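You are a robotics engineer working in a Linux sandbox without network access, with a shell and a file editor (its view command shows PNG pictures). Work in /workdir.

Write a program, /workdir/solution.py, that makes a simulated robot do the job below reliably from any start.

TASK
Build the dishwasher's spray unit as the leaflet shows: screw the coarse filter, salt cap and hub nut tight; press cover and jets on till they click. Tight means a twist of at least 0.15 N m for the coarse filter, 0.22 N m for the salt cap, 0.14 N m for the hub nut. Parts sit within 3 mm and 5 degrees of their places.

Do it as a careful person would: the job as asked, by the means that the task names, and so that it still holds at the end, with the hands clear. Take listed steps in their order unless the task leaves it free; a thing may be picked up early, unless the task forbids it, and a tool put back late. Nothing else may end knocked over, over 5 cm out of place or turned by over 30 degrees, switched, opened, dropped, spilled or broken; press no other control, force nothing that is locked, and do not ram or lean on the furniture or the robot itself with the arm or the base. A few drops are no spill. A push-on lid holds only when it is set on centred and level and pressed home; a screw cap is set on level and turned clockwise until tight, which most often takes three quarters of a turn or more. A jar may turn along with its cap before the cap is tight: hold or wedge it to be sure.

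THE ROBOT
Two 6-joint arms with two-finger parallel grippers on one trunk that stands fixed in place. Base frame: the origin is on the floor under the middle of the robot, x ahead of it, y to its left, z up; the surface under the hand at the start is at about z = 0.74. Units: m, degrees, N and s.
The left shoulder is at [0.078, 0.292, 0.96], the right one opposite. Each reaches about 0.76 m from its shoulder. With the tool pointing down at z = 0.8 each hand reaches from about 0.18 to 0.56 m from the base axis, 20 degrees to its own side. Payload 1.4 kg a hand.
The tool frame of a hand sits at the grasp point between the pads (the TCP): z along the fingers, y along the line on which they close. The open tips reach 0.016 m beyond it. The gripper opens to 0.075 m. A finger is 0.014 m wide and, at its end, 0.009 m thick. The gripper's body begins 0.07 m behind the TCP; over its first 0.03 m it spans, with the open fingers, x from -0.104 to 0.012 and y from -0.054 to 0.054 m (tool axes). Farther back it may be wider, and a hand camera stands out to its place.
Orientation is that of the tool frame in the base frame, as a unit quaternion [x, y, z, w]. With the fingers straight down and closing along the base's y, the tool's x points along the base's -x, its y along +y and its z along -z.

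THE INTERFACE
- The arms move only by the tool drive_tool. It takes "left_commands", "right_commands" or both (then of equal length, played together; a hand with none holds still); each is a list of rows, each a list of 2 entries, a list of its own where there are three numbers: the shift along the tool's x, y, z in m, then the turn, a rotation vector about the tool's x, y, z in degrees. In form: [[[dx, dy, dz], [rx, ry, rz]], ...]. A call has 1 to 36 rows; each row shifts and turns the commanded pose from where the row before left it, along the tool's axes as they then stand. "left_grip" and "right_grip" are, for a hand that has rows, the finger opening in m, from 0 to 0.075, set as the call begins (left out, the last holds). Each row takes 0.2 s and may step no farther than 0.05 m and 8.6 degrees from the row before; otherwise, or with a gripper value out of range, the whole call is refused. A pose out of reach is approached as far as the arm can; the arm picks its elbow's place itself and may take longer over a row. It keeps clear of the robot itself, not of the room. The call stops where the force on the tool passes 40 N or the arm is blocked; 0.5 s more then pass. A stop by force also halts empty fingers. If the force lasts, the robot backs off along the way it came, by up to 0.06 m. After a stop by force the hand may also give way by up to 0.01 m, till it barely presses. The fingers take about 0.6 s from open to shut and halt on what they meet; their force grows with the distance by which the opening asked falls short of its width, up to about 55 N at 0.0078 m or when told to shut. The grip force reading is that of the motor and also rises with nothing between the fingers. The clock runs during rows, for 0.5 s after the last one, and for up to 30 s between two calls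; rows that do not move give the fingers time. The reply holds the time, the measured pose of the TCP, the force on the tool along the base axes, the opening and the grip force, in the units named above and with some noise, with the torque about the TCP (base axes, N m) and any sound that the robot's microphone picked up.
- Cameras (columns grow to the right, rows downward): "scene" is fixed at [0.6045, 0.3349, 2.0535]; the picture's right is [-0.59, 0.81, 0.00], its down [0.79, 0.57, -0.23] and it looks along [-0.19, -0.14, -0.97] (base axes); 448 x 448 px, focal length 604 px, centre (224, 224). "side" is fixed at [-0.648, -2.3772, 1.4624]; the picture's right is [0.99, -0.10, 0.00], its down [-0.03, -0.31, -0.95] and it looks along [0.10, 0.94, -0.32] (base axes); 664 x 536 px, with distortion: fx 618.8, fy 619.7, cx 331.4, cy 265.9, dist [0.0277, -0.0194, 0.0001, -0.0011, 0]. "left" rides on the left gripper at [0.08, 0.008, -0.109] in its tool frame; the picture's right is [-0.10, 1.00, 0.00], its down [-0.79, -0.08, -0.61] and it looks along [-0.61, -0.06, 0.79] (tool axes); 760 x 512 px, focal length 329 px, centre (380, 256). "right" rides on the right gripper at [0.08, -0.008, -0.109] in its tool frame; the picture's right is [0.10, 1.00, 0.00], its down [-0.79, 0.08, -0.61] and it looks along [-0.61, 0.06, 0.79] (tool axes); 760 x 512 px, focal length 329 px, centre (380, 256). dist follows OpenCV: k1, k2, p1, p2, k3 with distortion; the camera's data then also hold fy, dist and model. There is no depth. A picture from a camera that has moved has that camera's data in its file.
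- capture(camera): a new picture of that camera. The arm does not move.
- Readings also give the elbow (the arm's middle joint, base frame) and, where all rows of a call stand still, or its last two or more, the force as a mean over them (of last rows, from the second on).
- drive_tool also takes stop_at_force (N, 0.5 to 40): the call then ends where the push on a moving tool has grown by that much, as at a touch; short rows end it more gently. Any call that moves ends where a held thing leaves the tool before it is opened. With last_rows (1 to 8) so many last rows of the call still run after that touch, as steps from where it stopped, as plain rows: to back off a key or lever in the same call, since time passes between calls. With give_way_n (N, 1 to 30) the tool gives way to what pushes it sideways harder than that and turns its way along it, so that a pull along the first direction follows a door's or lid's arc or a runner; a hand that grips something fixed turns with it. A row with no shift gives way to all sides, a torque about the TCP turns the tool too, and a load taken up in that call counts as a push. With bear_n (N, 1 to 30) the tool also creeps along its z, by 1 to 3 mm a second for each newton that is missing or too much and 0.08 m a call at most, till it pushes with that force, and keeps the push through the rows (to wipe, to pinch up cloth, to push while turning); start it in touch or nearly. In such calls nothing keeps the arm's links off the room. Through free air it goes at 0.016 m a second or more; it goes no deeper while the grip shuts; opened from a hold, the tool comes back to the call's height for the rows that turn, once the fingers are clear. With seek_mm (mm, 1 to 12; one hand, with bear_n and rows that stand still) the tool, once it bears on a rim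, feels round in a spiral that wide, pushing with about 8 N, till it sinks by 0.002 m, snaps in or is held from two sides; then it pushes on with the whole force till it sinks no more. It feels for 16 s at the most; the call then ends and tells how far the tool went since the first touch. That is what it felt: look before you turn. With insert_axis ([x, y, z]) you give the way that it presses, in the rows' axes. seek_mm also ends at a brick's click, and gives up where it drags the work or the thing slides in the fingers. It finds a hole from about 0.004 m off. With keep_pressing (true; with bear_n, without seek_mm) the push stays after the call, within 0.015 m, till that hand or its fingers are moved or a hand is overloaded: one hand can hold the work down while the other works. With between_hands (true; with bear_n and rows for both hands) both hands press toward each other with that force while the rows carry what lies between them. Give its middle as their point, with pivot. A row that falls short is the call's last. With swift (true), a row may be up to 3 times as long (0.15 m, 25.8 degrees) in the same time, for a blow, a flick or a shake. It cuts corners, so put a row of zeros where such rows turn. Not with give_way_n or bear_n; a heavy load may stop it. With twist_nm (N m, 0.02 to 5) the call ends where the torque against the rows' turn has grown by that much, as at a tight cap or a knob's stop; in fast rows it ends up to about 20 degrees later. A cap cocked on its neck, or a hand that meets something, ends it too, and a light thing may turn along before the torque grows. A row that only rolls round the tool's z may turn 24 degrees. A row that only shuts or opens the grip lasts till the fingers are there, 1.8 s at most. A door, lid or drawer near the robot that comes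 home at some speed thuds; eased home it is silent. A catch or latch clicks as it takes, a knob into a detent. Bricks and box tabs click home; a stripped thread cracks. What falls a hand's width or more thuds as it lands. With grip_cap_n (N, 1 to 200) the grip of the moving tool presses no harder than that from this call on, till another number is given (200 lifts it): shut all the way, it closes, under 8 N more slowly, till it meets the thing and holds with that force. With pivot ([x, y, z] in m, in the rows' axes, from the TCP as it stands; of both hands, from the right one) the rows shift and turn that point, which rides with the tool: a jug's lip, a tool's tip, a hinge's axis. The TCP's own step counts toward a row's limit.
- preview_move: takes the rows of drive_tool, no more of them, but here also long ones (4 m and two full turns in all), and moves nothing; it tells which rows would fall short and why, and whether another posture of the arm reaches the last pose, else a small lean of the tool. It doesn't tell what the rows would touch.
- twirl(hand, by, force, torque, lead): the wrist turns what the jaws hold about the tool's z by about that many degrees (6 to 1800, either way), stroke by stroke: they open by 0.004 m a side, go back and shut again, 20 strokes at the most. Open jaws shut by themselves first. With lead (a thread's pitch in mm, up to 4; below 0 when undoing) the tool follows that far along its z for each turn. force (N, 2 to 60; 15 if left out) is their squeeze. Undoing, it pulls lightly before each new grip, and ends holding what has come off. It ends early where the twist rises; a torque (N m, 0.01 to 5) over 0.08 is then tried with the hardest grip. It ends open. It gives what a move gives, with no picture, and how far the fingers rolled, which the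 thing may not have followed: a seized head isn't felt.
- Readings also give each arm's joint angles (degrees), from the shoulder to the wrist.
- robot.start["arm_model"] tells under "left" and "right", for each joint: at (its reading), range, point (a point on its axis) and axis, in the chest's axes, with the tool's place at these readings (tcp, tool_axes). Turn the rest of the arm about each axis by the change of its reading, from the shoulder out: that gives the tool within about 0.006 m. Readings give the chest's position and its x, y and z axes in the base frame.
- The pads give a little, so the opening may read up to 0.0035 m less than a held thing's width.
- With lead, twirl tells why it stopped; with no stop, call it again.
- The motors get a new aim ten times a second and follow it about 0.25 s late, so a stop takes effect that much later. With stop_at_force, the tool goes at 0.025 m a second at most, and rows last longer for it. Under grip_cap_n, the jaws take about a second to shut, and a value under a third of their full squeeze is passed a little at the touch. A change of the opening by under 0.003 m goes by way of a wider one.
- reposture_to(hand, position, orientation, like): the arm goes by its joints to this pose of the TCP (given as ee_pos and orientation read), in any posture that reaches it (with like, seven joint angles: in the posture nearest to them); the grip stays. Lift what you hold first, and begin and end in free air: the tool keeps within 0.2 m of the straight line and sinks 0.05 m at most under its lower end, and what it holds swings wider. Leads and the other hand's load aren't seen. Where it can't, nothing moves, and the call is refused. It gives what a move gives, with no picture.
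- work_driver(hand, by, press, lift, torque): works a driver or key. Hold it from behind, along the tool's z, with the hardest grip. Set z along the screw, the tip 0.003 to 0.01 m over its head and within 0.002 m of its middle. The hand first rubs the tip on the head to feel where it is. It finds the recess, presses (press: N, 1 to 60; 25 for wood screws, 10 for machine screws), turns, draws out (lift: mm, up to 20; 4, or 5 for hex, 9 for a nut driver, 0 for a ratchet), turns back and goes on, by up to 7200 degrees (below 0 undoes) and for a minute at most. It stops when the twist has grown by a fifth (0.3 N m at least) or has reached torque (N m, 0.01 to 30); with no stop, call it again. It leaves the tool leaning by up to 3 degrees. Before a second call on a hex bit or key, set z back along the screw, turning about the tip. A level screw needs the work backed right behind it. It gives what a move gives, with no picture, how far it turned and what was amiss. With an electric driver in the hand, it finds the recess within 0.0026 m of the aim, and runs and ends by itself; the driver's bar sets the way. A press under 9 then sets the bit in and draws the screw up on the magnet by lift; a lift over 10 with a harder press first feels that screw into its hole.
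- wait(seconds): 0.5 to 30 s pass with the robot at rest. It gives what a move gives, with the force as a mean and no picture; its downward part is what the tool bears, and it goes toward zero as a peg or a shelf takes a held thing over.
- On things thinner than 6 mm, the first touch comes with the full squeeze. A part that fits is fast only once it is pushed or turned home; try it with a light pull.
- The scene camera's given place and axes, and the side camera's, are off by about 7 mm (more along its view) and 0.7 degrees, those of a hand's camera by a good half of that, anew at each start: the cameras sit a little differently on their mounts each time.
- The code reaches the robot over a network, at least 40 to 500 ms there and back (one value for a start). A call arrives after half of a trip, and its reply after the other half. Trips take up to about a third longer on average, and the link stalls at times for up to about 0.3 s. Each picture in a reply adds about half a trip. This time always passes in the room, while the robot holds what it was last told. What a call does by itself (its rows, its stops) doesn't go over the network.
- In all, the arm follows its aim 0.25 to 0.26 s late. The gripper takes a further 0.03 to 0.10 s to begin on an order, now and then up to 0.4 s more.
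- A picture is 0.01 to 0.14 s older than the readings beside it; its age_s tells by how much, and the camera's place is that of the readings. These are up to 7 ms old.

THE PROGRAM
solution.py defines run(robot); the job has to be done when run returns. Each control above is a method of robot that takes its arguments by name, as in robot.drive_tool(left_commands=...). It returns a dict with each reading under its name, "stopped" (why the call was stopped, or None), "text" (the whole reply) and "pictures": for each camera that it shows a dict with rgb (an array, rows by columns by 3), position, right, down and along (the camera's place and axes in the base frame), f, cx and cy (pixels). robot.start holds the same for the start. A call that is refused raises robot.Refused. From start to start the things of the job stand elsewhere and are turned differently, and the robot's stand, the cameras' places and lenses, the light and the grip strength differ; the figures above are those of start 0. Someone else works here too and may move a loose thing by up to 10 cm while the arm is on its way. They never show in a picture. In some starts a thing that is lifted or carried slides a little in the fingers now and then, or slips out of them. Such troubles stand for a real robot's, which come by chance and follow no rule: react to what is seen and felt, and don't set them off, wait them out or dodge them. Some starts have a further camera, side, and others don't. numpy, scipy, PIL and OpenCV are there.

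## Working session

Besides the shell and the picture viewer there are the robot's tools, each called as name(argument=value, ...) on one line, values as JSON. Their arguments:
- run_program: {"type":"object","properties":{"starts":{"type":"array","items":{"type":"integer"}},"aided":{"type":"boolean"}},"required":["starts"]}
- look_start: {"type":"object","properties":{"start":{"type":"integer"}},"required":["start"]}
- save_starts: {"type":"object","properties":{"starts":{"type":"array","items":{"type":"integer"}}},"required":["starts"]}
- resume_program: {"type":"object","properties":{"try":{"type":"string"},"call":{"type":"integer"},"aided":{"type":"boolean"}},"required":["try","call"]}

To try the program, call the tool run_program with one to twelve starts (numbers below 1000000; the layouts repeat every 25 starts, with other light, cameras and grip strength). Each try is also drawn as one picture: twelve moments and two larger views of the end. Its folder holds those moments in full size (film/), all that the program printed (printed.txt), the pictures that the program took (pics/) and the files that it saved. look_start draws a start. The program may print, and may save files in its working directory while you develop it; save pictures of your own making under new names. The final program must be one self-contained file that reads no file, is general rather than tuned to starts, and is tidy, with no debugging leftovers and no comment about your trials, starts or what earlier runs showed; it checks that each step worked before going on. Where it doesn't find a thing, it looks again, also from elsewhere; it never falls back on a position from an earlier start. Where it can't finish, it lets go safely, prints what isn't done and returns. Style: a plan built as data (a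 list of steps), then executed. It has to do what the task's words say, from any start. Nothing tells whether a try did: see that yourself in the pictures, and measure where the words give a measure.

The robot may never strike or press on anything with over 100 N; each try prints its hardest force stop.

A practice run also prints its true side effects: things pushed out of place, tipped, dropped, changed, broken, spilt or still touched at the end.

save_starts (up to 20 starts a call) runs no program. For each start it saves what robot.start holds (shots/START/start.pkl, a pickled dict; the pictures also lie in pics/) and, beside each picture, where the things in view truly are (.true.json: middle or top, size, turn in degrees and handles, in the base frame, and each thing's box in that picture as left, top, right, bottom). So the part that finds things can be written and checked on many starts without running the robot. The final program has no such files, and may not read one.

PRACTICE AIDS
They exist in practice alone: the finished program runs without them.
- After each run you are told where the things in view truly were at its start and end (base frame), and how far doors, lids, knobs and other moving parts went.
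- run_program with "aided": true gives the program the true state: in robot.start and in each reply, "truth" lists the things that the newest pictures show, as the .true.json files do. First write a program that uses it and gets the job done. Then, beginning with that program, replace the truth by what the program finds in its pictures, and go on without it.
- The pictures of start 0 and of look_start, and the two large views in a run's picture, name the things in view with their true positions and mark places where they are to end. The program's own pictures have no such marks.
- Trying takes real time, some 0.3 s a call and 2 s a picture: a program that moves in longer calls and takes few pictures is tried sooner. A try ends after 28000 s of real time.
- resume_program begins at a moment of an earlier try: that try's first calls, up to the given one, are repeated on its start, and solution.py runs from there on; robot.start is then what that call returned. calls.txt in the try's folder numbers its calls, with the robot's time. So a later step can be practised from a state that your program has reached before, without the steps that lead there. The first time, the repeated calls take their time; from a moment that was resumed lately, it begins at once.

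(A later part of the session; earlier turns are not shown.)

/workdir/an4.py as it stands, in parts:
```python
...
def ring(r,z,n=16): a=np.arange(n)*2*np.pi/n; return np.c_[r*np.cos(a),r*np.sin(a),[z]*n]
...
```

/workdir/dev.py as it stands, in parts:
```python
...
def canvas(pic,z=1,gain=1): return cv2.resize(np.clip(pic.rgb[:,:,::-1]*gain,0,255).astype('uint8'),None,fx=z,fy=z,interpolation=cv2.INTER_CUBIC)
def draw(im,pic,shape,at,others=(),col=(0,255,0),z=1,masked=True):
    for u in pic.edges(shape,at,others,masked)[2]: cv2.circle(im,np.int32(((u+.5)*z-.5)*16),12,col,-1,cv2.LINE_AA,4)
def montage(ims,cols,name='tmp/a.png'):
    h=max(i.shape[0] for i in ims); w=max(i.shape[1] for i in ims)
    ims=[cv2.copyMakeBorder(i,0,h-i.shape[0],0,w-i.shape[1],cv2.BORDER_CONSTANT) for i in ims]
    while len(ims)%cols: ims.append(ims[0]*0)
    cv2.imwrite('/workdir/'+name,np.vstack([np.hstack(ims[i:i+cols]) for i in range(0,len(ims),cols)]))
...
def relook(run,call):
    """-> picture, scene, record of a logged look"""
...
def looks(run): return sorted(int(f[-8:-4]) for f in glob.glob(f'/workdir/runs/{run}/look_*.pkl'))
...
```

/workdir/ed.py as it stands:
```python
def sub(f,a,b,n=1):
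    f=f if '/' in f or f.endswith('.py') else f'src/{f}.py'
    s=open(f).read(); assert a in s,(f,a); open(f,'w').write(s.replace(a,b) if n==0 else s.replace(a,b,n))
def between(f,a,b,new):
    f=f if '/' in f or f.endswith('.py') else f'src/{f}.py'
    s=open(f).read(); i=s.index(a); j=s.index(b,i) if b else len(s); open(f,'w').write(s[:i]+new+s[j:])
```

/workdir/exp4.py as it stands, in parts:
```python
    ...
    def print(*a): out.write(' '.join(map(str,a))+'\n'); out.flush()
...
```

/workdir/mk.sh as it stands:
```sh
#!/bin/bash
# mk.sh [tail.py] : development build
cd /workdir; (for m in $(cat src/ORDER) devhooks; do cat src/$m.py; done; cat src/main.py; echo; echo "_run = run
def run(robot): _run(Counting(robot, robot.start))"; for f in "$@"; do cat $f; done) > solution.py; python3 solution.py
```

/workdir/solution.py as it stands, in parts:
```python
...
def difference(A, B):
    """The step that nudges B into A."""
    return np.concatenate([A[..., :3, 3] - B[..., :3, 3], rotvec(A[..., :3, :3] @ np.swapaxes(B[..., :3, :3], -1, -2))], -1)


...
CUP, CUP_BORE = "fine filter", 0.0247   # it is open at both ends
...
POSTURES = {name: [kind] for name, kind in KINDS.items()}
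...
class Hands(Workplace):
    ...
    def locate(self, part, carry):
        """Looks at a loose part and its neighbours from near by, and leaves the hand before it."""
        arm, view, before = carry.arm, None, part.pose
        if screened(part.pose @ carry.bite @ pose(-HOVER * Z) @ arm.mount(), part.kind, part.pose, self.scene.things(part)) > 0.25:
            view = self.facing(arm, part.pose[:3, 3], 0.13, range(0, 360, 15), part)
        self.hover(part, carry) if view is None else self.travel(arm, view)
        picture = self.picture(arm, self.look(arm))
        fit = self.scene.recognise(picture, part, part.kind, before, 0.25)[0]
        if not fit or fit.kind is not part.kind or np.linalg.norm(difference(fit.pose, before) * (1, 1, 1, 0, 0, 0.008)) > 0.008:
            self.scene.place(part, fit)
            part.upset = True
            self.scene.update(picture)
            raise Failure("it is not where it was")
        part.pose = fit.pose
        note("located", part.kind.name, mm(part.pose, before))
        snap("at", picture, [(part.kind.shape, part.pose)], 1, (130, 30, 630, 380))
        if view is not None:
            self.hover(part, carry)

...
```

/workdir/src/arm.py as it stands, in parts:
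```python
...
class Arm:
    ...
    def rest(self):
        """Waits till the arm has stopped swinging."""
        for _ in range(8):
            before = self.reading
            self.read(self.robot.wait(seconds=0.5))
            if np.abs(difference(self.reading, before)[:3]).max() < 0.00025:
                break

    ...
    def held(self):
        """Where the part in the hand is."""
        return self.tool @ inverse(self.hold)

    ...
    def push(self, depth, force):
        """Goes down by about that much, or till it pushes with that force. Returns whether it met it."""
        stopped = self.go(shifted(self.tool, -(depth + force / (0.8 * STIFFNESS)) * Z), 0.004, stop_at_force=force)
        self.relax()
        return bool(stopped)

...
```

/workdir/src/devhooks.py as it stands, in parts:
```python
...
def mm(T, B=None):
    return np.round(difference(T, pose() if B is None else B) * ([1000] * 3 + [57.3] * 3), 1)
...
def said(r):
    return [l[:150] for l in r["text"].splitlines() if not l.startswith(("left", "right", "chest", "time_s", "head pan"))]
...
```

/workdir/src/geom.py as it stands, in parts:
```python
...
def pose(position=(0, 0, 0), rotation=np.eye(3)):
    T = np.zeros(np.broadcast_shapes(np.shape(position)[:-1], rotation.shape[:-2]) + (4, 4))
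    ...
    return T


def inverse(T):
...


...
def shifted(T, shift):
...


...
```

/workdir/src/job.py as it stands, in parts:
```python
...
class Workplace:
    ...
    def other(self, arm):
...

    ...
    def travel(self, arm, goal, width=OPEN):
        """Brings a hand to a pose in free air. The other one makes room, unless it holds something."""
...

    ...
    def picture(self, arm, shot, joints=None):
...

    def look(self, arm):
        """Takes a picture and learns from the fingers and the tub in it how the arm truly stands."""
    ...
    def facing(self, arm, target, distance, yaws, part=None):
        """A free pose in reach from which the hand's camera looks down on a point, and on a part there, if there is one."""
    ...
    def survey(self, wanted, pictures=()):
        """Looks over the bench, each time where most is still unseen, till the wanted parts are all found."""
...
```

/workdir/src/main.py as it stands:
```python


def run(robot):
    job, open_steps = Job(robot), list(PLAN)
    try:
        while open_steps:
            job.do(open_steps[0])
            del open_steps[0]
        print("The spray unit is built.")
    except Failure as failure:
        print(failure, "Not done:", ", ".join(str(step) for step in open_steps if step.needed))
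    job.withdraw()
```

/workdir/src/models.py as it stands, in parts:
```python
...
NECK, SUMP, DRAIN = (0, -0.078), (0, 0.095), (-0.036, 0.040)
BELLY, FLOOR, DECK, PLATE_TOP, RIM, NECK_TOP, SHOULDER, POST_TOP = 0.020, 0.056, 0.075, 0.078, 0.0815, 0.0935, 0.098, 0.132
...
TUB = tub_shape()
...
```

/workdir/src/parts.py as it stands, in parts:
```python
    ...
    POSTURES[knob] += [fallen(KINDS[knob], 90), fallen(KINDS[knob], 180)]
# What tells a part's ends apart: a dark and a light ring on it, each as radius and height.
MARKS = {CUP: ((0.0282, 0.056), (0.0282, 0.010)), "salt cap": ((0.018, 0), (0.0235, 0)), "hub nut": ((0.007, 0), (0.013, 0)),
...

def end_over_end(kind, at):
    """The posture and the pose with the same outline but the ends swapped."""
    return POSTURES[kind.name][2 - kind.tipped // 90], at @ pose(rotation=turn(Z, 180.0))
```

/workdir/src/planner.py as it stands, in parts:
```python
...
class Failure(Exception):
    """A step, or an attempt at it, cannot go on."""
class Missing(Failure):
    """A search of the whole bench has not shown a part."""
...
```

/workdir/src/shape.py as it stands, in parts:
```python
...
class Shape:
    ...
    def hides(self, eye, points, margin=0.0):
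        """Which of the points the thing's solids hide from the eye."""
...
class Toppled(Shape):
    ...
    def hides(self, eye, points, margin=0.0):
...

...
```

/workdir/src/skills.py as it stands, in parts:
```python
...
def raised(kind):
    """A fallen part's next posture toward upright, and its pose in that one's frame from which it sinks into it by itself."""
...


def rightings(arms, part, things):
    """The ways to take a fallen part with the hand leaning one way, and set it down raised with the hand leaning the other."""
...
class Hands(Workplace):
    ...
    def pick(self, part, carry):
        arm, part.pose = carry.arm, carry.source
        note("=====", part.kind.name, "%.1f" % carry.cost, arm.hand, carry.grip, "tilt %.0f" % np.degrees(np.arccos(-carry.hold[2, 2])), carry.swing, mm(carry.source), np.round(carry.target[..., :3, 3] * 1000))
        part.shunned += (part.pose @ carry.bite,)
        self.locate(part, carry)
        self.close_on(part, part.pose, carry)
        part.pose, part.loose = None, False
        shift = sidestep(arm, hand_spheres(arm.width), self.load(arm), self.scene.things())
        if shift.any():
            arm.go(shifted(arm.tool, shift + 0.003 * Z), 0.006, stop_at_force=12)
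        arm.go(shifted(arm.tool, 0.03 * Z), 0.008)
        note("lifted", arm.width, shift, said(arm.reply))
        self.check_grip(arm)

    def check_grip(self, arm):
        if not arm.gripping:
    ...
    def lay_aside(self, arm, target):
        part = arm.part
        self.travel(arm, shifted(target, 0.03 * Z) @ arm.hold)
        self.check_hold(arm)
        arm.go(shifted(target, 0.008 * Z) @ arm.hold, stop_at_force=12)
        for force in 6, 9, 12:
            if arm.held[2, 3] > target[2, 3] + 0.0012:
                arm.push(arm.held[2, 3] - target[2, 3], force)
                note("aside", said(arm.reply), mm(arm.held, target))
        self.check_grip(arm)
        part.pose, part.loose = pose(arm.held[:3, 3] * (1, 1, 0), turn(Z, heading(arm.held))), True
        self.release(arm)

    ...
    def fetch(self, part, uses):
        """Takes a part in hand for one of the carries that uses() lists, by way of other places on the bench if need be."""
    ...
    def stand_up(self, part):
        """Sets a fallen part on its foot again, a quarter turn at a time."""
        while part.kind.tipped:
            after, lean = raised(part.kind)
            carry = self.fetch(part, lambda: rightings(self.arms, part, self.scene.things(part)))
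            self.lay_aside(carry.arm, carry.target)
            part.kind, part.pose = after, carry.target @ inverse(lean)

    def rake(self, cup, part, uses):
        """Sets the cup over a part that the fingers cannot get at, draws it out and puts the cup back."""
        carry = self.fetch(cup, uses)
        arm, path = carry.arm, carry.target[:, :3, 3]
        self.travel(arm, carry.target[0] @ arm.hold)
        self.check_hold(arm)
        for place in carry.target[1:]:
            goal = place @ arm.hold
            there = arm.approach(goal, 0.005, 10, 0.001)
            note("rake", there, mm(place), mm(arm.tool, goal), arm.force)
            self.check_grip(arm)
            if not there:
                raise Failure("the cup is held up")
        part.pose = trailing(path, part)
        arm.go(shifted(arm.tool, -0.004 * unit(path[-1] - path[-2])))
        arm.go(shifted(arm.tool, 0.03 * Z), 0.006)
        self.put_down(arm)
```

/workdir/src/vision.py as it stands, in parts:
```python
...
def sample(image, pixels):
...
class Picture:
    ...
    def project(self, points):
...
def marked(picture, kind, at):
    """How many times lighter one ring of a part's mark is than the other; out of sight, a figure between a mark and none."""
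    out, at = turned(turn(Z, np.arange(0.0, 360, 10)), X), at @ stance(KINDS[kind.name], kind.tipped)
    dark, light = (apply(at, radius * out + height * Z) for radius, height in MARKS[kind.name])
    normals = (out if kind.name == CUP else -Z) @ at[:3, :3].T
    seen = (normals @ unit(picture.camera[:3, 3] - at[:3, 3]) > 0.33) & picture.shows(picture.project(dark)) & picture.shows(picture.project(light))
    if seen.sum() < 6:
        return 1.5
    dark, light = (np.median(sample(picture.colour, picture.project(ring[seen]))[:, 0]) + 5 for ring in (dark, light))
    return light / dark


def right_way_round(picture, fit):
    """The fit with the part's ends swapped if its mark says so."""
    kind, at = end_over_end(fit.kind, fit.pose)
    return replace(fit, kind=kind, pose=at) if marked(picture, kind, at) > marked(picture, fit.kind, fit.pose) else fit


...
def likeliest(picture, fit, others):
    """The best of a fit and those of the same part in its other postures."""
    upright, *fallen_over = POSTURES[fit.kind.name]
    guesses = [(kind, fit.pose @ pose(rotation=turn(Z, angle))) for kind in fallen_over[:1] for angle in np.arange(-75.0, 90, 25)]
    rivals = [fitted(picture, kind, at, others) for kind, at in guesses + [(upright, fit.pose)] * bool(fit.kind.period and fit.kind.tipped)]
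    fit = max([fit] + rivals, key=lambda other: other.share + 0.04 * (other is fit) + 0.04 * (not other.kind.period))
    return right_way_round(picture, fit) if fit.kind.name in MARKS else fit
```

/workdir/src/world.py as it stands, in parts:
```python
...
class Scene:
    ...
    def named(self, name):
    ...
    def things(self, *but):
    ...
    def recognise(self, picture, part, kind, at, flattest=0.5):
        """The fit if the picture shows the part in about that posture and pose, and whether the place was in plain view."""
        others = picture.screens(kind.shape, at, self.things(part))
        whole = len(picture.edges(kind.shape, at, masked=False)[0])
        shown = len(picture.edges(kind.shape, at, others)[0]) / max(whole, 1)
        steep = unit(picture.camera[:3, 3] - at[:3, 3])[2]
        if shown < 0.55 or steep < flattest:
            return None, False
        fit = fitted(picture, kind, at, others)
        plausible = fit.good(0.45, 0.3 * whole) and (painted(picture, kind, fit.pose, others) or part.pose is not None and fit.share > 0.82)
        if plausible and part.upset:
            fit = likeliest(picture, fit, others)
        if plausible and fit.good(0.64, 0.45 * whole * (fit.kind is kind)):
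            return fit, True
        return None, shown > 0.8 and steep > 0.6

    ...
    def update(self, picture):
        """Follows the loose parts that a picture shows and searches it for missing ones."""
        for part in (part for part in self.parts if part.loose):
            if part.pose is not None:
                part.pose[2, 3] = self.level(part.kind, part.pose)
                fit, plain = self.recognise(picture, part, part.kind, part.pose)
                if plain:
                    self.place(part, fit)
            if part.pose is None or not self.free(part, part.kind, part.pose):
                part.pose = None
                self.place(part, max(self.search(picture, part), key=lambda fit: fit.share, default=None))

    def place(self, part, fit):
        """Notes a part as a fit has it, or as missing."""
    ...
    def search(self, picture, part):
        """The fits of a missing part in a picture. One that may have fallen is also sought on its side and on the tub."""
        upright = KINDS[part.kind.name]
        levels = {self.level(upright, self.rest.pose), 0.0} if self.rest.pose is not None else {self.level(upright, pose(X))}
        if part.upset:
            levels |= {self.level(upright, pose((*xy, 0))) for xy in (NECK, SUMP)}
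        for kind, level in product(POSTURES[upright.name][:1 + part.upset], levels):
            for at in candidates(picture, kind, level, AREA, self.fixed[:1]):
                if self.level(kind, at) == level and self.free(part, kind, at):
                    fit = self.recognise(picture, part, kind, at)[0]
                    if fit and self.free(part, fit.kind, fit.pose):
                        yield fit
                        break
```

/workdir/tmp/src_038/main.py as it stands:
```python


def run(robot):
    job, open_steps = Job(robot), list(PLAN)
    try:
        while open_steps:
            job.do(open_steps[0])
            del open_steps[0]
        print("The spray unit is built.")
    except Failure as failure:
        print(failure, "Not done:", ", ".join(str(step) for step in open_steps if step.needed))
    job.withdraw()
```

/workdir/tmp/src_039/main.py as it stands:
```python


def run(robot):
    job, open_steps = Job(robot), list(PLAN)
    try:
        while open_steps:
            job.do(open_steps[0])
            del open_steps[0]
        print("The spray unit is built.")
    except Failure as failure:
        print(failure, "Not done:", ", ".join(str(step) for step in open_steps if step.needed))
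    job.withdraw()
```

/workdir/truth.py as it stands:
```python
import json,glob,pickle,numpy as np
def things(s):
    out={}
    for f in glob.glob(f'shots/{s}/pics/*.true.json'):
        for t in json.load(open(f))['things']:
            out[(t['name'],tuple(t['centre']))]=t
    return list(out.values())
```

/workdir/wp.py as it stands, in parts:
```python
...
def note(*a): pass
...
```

```bash
cd /workdir; cat > tmp/e.py <<'E'
from ed import *
between('parts','# What tells a part','\n\ndef end_over_end','''# What tells a part's ends apart: a dark and a light ring on it, each as radius and height, and the colour channel that shows them.
MARKS = {CUP: ((0.0282, 0.056), (0.0282, 0.010), 0), "salt cap": ((0.018, 0), (0.0235, 0), 1), "hub nut": ((0.007, 0), (0.013, 0), 2),
         "pump cover": ((0.007, 0), (0.014, 0), 1), "orange jet": ((0.0028, 0), (0.0064, 0), 0), "white jet": ((0.0028, 0), (0.0064, 0), 1)}
''')
sub('vision','for radius, height in MARKS[kind.name])','for radius, height in MARKS[kind.name][:2])')
sub('vision','sample(picture.colour, picture.project(ring[seen]))[:, 0])','sample(picture.rgb, picture.project(ring[seen]))[:, MARKS[kind.name][2]])')
sub('vision','''    fit = max([fit] + rivals, key=lambda other: other.share + 0.04 * (other is fit) + 0.04 * (not other.kind.period))''',
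'''    small = np.linalg.norm(picture.camera[:3, 3] - fit.pose[:3, 3]) > 27 * upright.radius
    fit = max([fit] + rivals, key=lambda other: other.share + 0.04 * (other is fit) + (0.2 if small else 0.04) * (other.kind.tipped % 180 == 0))''')
sub('vision','''if marked(picture, kind, at) > marked(picture, fit.kind, fit.pose) else fit''','''if marked(picture, kind, at) > 1.1 * marked(picture, fit.kind, fit.pose) else fit''')
sub('world','part.pose is not None and fit.share > 0.82)','part.pose is not None and fit.share > (0.7 if kind.tipped else 0.82))')
between('skills','        for force in 6, 9, 12:','        self.check_grip(arm)\n        part.pose, part.loose = pose(arm.held','''        for force in 6, 8, 10:
            height = arm.held[2, 3] - target[2, 3]
            stopped = arm.push(height, force)
            note("aside", said(arm.reply), mm(arm.held, target))
            if not stopped or not 0.002 < arm.held[2, 3] - target[2, 3] < height - 0.001:
                break
''')
between('skills','        while part.kind.tipped:','    def rake','''        for _ in range(5):
            if part.kind.tipped:
                after, lean = raised(part.kind)
                ways = rightings(self.arms, part, self.scene.things(part))
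                carry = self.fetch(part, lambda: ways)
                self.lay_aside(carry.arm, carry.target)
                part.kind, part.pose = after, shifted(carry.target @ inverse(lean), (part.pose - carry.target)[:3, 3] * (1, 1, 0))
                self.examine(carry.arm, part)
        if part.kind.tipped:
            raise Failure("it does not stand up")

    def examine(self, arm, part):
        """Looks from above at how a part has come to rest."""
        view = self.facing(arm, part.pose[:3, 3], 0.09, range(0, 360, 15), part)
        if view is not None:
            self.travel(arm, view)
            self.scene.update(self.picture(arm, self.look(arm)))
            note("examined", part.kind.name, part.kind.tipped, part.pose is not None and mm(part.pose))
        self.survey([part])
        if part.pose is None:
            raise Missing("it is nowhere to be seen")

''')
E
python3 tmp/e.py; python3 an72.py;  (python3 an72.py runs/037_start102 runs/037_start11[23] runs/038_start13[0]  > tmp/a.txt & python3 an72.py runs/038_start12[589]; wait; cat tmp/a.txt); python3 an71.py | grep "filter\|cap\|orange"
```

```text
214 salt cap (180, np.float64(1.0), array([ 181.4, -361.2,    0. ,   -0. ,    0. ,   -0. ])) 1.0 61 False 0.40111476310607014
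260 pump cover (90, np.float64(0.7272727272727273), array([158.9,  32.1,  -0. ,  -0. ,   0. ,  79.5])) 0.7272727272727273 48 False 0.4032169801015983
318 drain valve (90, np.float64(1.0), array([-107.7, -194.6,   -0. ,   -0. ,    0. ,   91.6])) 1.0 70 True 0.3946806092377438
116 fine filter (90, np.float64(0.8333333333333334), array([  -5.1, -233.9,   -0. ,   -0. ,    0. ,  141.4])) 0.8333333333333334 100 True 0.9097471419922053
038_start125 31 []
038_start128 28 []
038_start129 38 []
037_start102 31 []
037_start112 31 []
037_start113 33 []
038_start130 55 ['719 white jet 90 0.86/60 vs 0.61/43 d0.36']
113 fine filter 2.5s ['90 0.91 62 [  -3.7 -231.7  141.6] [2.42, 0.41]']
116 fine filter 1.9s []
120 fine filter 2.3s ['90 0.85 63 [  -6.3 -231.7  141.8] [2.43, 0.38]']
155 salt cap 2.5s ['90 1.00 61 [ 147.1 -367.5  -54.2] [1.5, 1.5]']
158 salt cap 2.5s ['90 1.00 62 [ 146.5 -365.4  -53.6] [1.5, 1.5]']
207 salt cap 2.5s ['180 0.95 59 [ 182.1 -361.5  180. ] [2.26, 1.5]']
210 salt cap 2.5s ['180 0.97 60 [ 182.4 -361.9  180. ] [2.23, 1.5]']
214 salt cap 2.1s []
888 orange jet 2.1s ['180 0.90 63 [-76.4 203.2 180. ] [2.97, 1.5]', '180 0.90 63 [-76.4 203.2 -60.3] [2.98, 1.5]']
1063 orange jet 2.1s ['180 0.93 65 [-115.   201.5  180. ] [2.38, 1.5]', '180 0.91 64 [-115.   201.5  -77.7] [2.39, 1.5]']
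213 fine filter 1.8s ['90 0.88 53 [ -56.2  191.8 -173.8] [2.51, 0.4]']
```

```bash
cd /workdir; . f.sh; cat f.sh; awk -F'[][ ]' '$2>=738 && $2<=765' runs/038_start130/notes.txt | sed 's/Grip(.*spare=[0-9.]*)//' | cut -c1-200; python3 - <<'E'
from dev import *
run='038_start130'; ims=[]
for c in [k for k in looks(run) if 715<k<762]:
    pic,S,d=relook(run,c); im=canvas(pic)
    for p in S.named('white jet'):
        if p.pose is not None: draw(im,pic,p.kind.shape,p.pose); print(c,mm(p.pose)[:2])
    ims.append(cv2.putText(im[:400],str(c),(5,25),0,.8,(0,0,255),2))
montage(ims[-4:],2)
E
```

```text
h () { awk -F'[][ ]' -v a=$2 -v b=$3 '$2>=a && $2<=b' runs/$1/notes.txt | sed 's/"stopped in row \([0-9]*\) ([a-z]* hand): the force on the tool changed[^"]*"/F\1/' | sed 's/Grip(width=\([0-9.]*\), height=\([0-9.]\{1,6\}\)[0-9]*.*xy=\(([^)]*)\).*roll=\([-0-9]*\)[^)]*)/w\1 h\2 \3 r\4/' | cut -c1-175; }
g () { h $1 $2 $3 | grep -v "^\[[0-9]* [0-9]*s\] \(survey\|look\)"; }
f () { g $1 $2 $3 | grep -v "^\[[0-9]* [0-9]*s\] \(down\|shut\|lifted\|located\|felt\|turned\|regripped\)"; }
[740 1470s] look right tub 1.00 80 [ 1.  -0.6 -0.5 -0.1  0.  -0.2]
[740 1470s] base 0.97 109 [ 0.7 -0.9 -0.2  0.2  0.2 -0.3]
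[740 1470s] mounted 1.00 70 [ 0.1 -0.2 -0.1 -0.8 -0.1 -0. ]
[740 1470s] pair 2.9 0 left
[740 1470s] ===== white jet 11.9 left  tilt 14 0 [177.9 -99.    0.    0.   -0.   90. ] [ -71. -200.    0.]
[746 1486s] look left tub 0.00 0 [0. 0. 0. 0. 0. 0.]
[746 1486s] FAILURE press white jet it is not where it was 
[747 1489s] pair 2.9 0 left
[747 1489s] ===== white jet 11.3 right  tilt 25 0 [ 188.2 -102.1    0.     0.    -0.    36. ] [ -51. -240.    0.]
[753 1508s] look right tub 0.89 47 [-1.  -0.2 -0.1  0.  -0.1  0.1]
[753 1508s] FAILURE press white jet it is not where it was 
[754 1512s] pair 2.9 0 left
[754 1512s] ===== white jet 10.9 left  tilt 25 0 [177.3 -99.1   0.    0.    0.  -60. ] [ -51. -240.    0.]
[759 1527s] look left tub 1.00 15 [-0.3 -0.9  2.  -0.1  0.   0. ]
[759 1527s] located white jet [ 1. -4. -0.  0.  0. -0.]
719 [  70.3 -341.4]
719 [177.9 -99. ]
740 [  70.3 -341.4]
740 [177.9 -99. ]
746 [  70.3 -341.4]
746 [177.9 -99. ]
753 [  70.3 -341.4]
753 [ 188.2 -102.1]
759 [  70.3 -341.4]
759 [177.3 -99.1]
```

View /workdir/tmp/a.png

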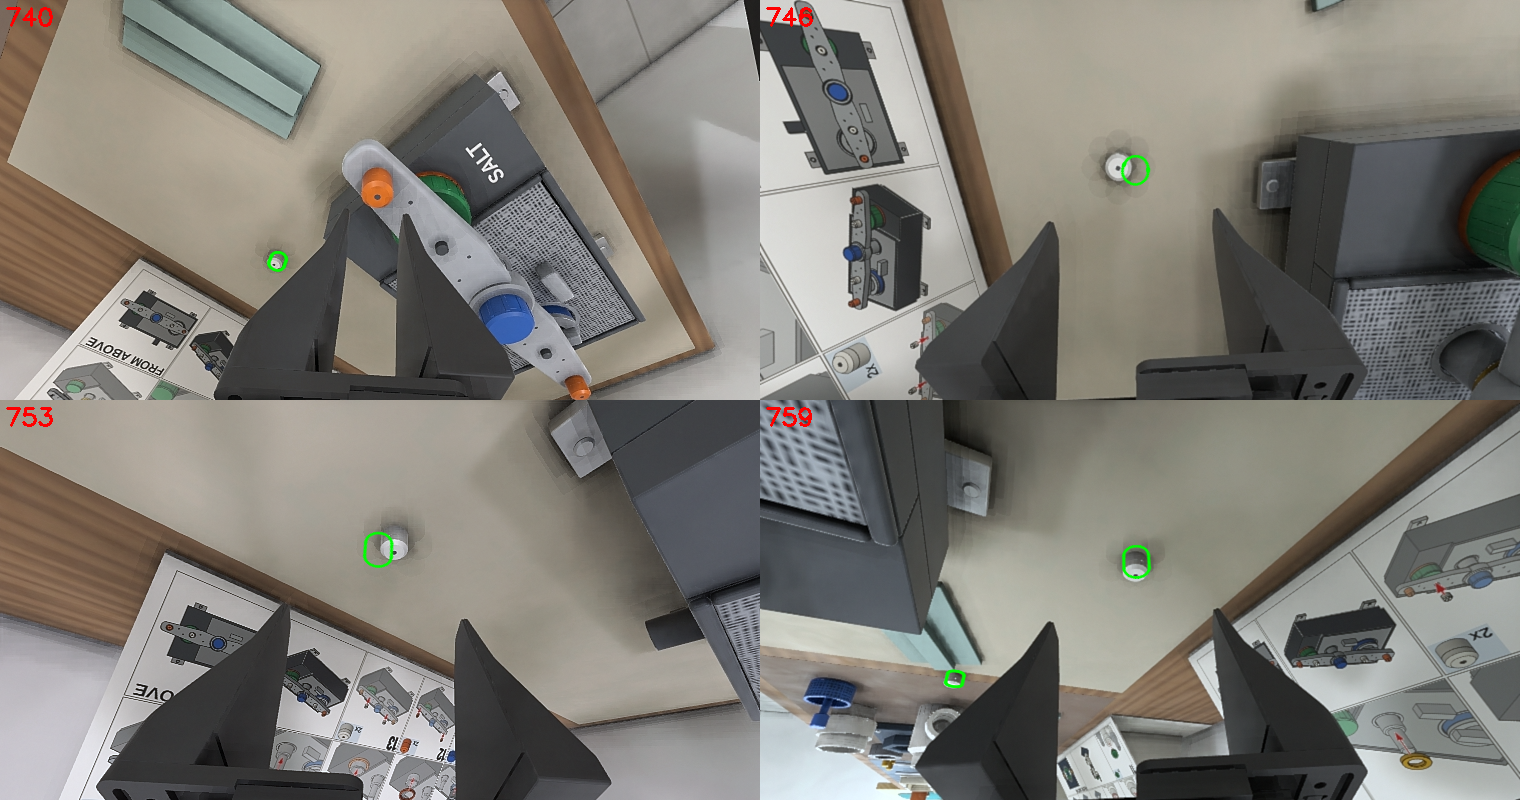

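```bash
cd /workdir; cat > tmp/e.py <<'E'
from ed import *
sub('vision','(0.2 if small else 0.04)','(0.3 if small else 0.04)')
between('skills','        fit = self.scene.recognise(picture, part, part.kind, before, 0.25)[0]','        note("located"','''        fit = self.scene.recognise(picture, part, part.kind, before, 0.25)[0]
        if not fit:
            part.pose, part.upset = None, True
            fit = self.scene.search(picture, part)
        turns = bool(part.kind.period)
        if not fit or fit.kind is not part.kind or np.linalg.norm(difference(fit.pose, before) * (1, 1, 1, 0, 0, 0.015 * turns)) > 0.013:
            self.scene.place(part, fit)
            self.scene.update(picture)
            raise Failure("it is not where it was")
        part.pose = fit.pose if turns else pose(fit.pose[:3, 3], before[:3, :3])
''')
sub('world','self.place(part, max(self.search(picture, part), key=lambda fit: fit.share, default=None))','self.place(part, self.search(picture, part))')
sub('world','The fits of a missing part in a picture. One','The fit of a missing part in a picture, or None. One')
sub('world','''        for kind, level in product(POSTURES''','''        fits = []
        for kind, level in product(POSTURES''')
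sub('world','''                        yield fit
                        break
''','''                        fits.append(fit)
                        break
        return max(fits, key=lambda fit: fit.share, default=None)
''')
E
python3 tmp/e.py; sed -n '/^class Scene/,$p' src/world.py; ./mk.sh; python3 lint.py solution.py | head; python3 vt.py runs/038_start130 runs/037_start114
```

```text
class Scene:
    """The parts' places as the pictures so far have shown them."""

    def __init__(self, trunk):
        self.fixed = [(TUB, pose()), (FIXTURES, pose()), LEAFLETS, (TRUNK, trunk)]
        self.parts = [Part(kind) for kind in KINDS.values() for _ in range(2 if "jet" in kind.name else 1)]
        self.rest, self.blade = self.named("washer rest")[0], self.named("spray arm")[0]

    def named(self, name):
        return [part for part in self.parts if part.kind.name == name]

    def things(self, *but):
        return self.fixed + [(part.kind.shape, part.pose) for part in self.parts if part.pose is not None and part not in but]

    def level(self, kind, at):
        """The height at which a part would stand there: on the bench, in or on the tub, or for a ring on the rest's bar."""
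        if TUB.hides(100 * Z, at[None, :3, 3] * (1, 1, 0))[0]:
            sinks = at[1, 3] > -0.045 and kind.radius < 0.05 and self.named("mesh plate")[0].loose
            return FLOOR if sinks else PLATE_TOP
        if kind.face > 0.007 or kind.period:
            return 0.0
        return REST_TOP * (self.rest.pose is None or np.all(np.abs(apply(inverse(self.rest.pose), at[:3, 3])[:2]) < (0.062, 0.014)))

    def recognise(self, picture, part, kind, at, flattest=0.5):
        """The fit if the picture shows the part in about that posture and pose, and whether the place was in plain view."""
        others = picture.screens(kind.shape, at, self.things(part))
        whole = len(picture.edges(kind.shape, at, masked=False)[0])
        shown = len(picture.edges(kind.shape, at, others)[0]) / max(whole, 1)
        steep = unit(picture.camera[:3, 3] - at[:3, 3])[2]
        if shown < 0.55 or steep < flattest:
            return None, False
        fit = fitted(picture, kind, at, others)
        plausible = fit.good(0.45, 0.3 * whole) and (painted(picture, kind, fit.pose, others) or part.pose is not None and fit.share > (0.7 if kind.tipped else 0.82))
        if plausible and part.upset:
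            fit = likeliest(picture, fit, others)
        if plausible and fit.good(0.64, 0.45 * whole * (fit.kind is kind)):
            return fit, True
        return None, shown > 0.8 and steep > 0.6

    def free(self, part, kind, at):
        """Whether the part could stand there without being in or on a fixture or a larger thing."""
        cores = [apply(at, kind.spheres[:, :3] * (1, 1, flat)) for flat in (1, 0.1)]
        smaller = [other for other in self.parts[self.parts.index(part):] if other.kind.name != kind.name and other.loose]
        return all(np.mean(shape.distance(apply(inverse(there), core)) < 0) < 0.25 for shape, there in self.things(part, *smaller) for core in cores)

    def update(self, picture):
        """Follows the loose parts that a picture shows and searches it for missing ones."""
        for part in (part for part in self.parts if part.loose):
            if part.pose is not None:
                part.pose[2, 3] = self.level(part.kind, part.pose)
                fit, plain = self.recognise(picture, part, part.kind, part.pose)
                if plain:
                    self.place(part, fit)
            if part.pose is None or not self.free(part, part.kind, part.pose):
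                part.pose = None
                self.place(part, self.search(picture, part))

    def place(self, part, fit):
        """Notes a part as a fit has it, or as missing."""
        part.kind, part.pose = (fit.kind, fit.pose) if fit else (part.kind, None)
        if fit:
            part.pose[2, 3] = self.level(part.kind, part.pose)

    def search(self, picture, part):
        """The fit of a missing part in a picture, or None. One that may have fallen is also sought on its side and on the tub."""
        upright = KINDS[part.kind.name]
        levels = {self.level(upright, self.rest.pose), 0.0} if self.rest.pose is not None else {self.level(upright, pose(X))}
        if part.upset:
            levels |= {self.level(upright, pose((*xy, 0))) for xy in (NECK, SUMP)}
        fits = []
        for kind, level in product(POSTURES[upright.name][:1 + part.upset], levels):
            for at in candidates(picture, kind, level, AREA, self.fixed[:1]):
                if self.level(kind, at) == level and self.free(part, kind, at):
                    fit = self.recognise(picture, part, kind, at)[0]
                    if fit and self.free(part, fit.kind, fit.pose):
                        fits.append(fit)
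                        break
        return max(fits, key=lambda fit: fit.share, default=None)
unused def begin
unused import os
longest line 358 18
038_start130 7 9s missing [] false []
037_start114 9 9s missing [] false []
```

```bash
cd /workdir; cat > tmp/e.py <<'E'
from ed import *
sub('world','if TUB.hides(100 * Z, at[None, :3, 3] * (1, 1, 0))[0]:','if at[2, 3] > BELLY and TUB.hides(100 * Z, at[None, :3, 3] * (1, 1, 0))[0]:')
sub('world','pose((*xy, 0))) for xy in (NECK, SUMP)','pose((*xy, RIM))) for xy in (NECK, SUMP)')
E
python3 tmp/e.py; ./mk.sh; rm -rf tmp/src_044; cp -r src tmp/src_044
```

```text
(no output)
```

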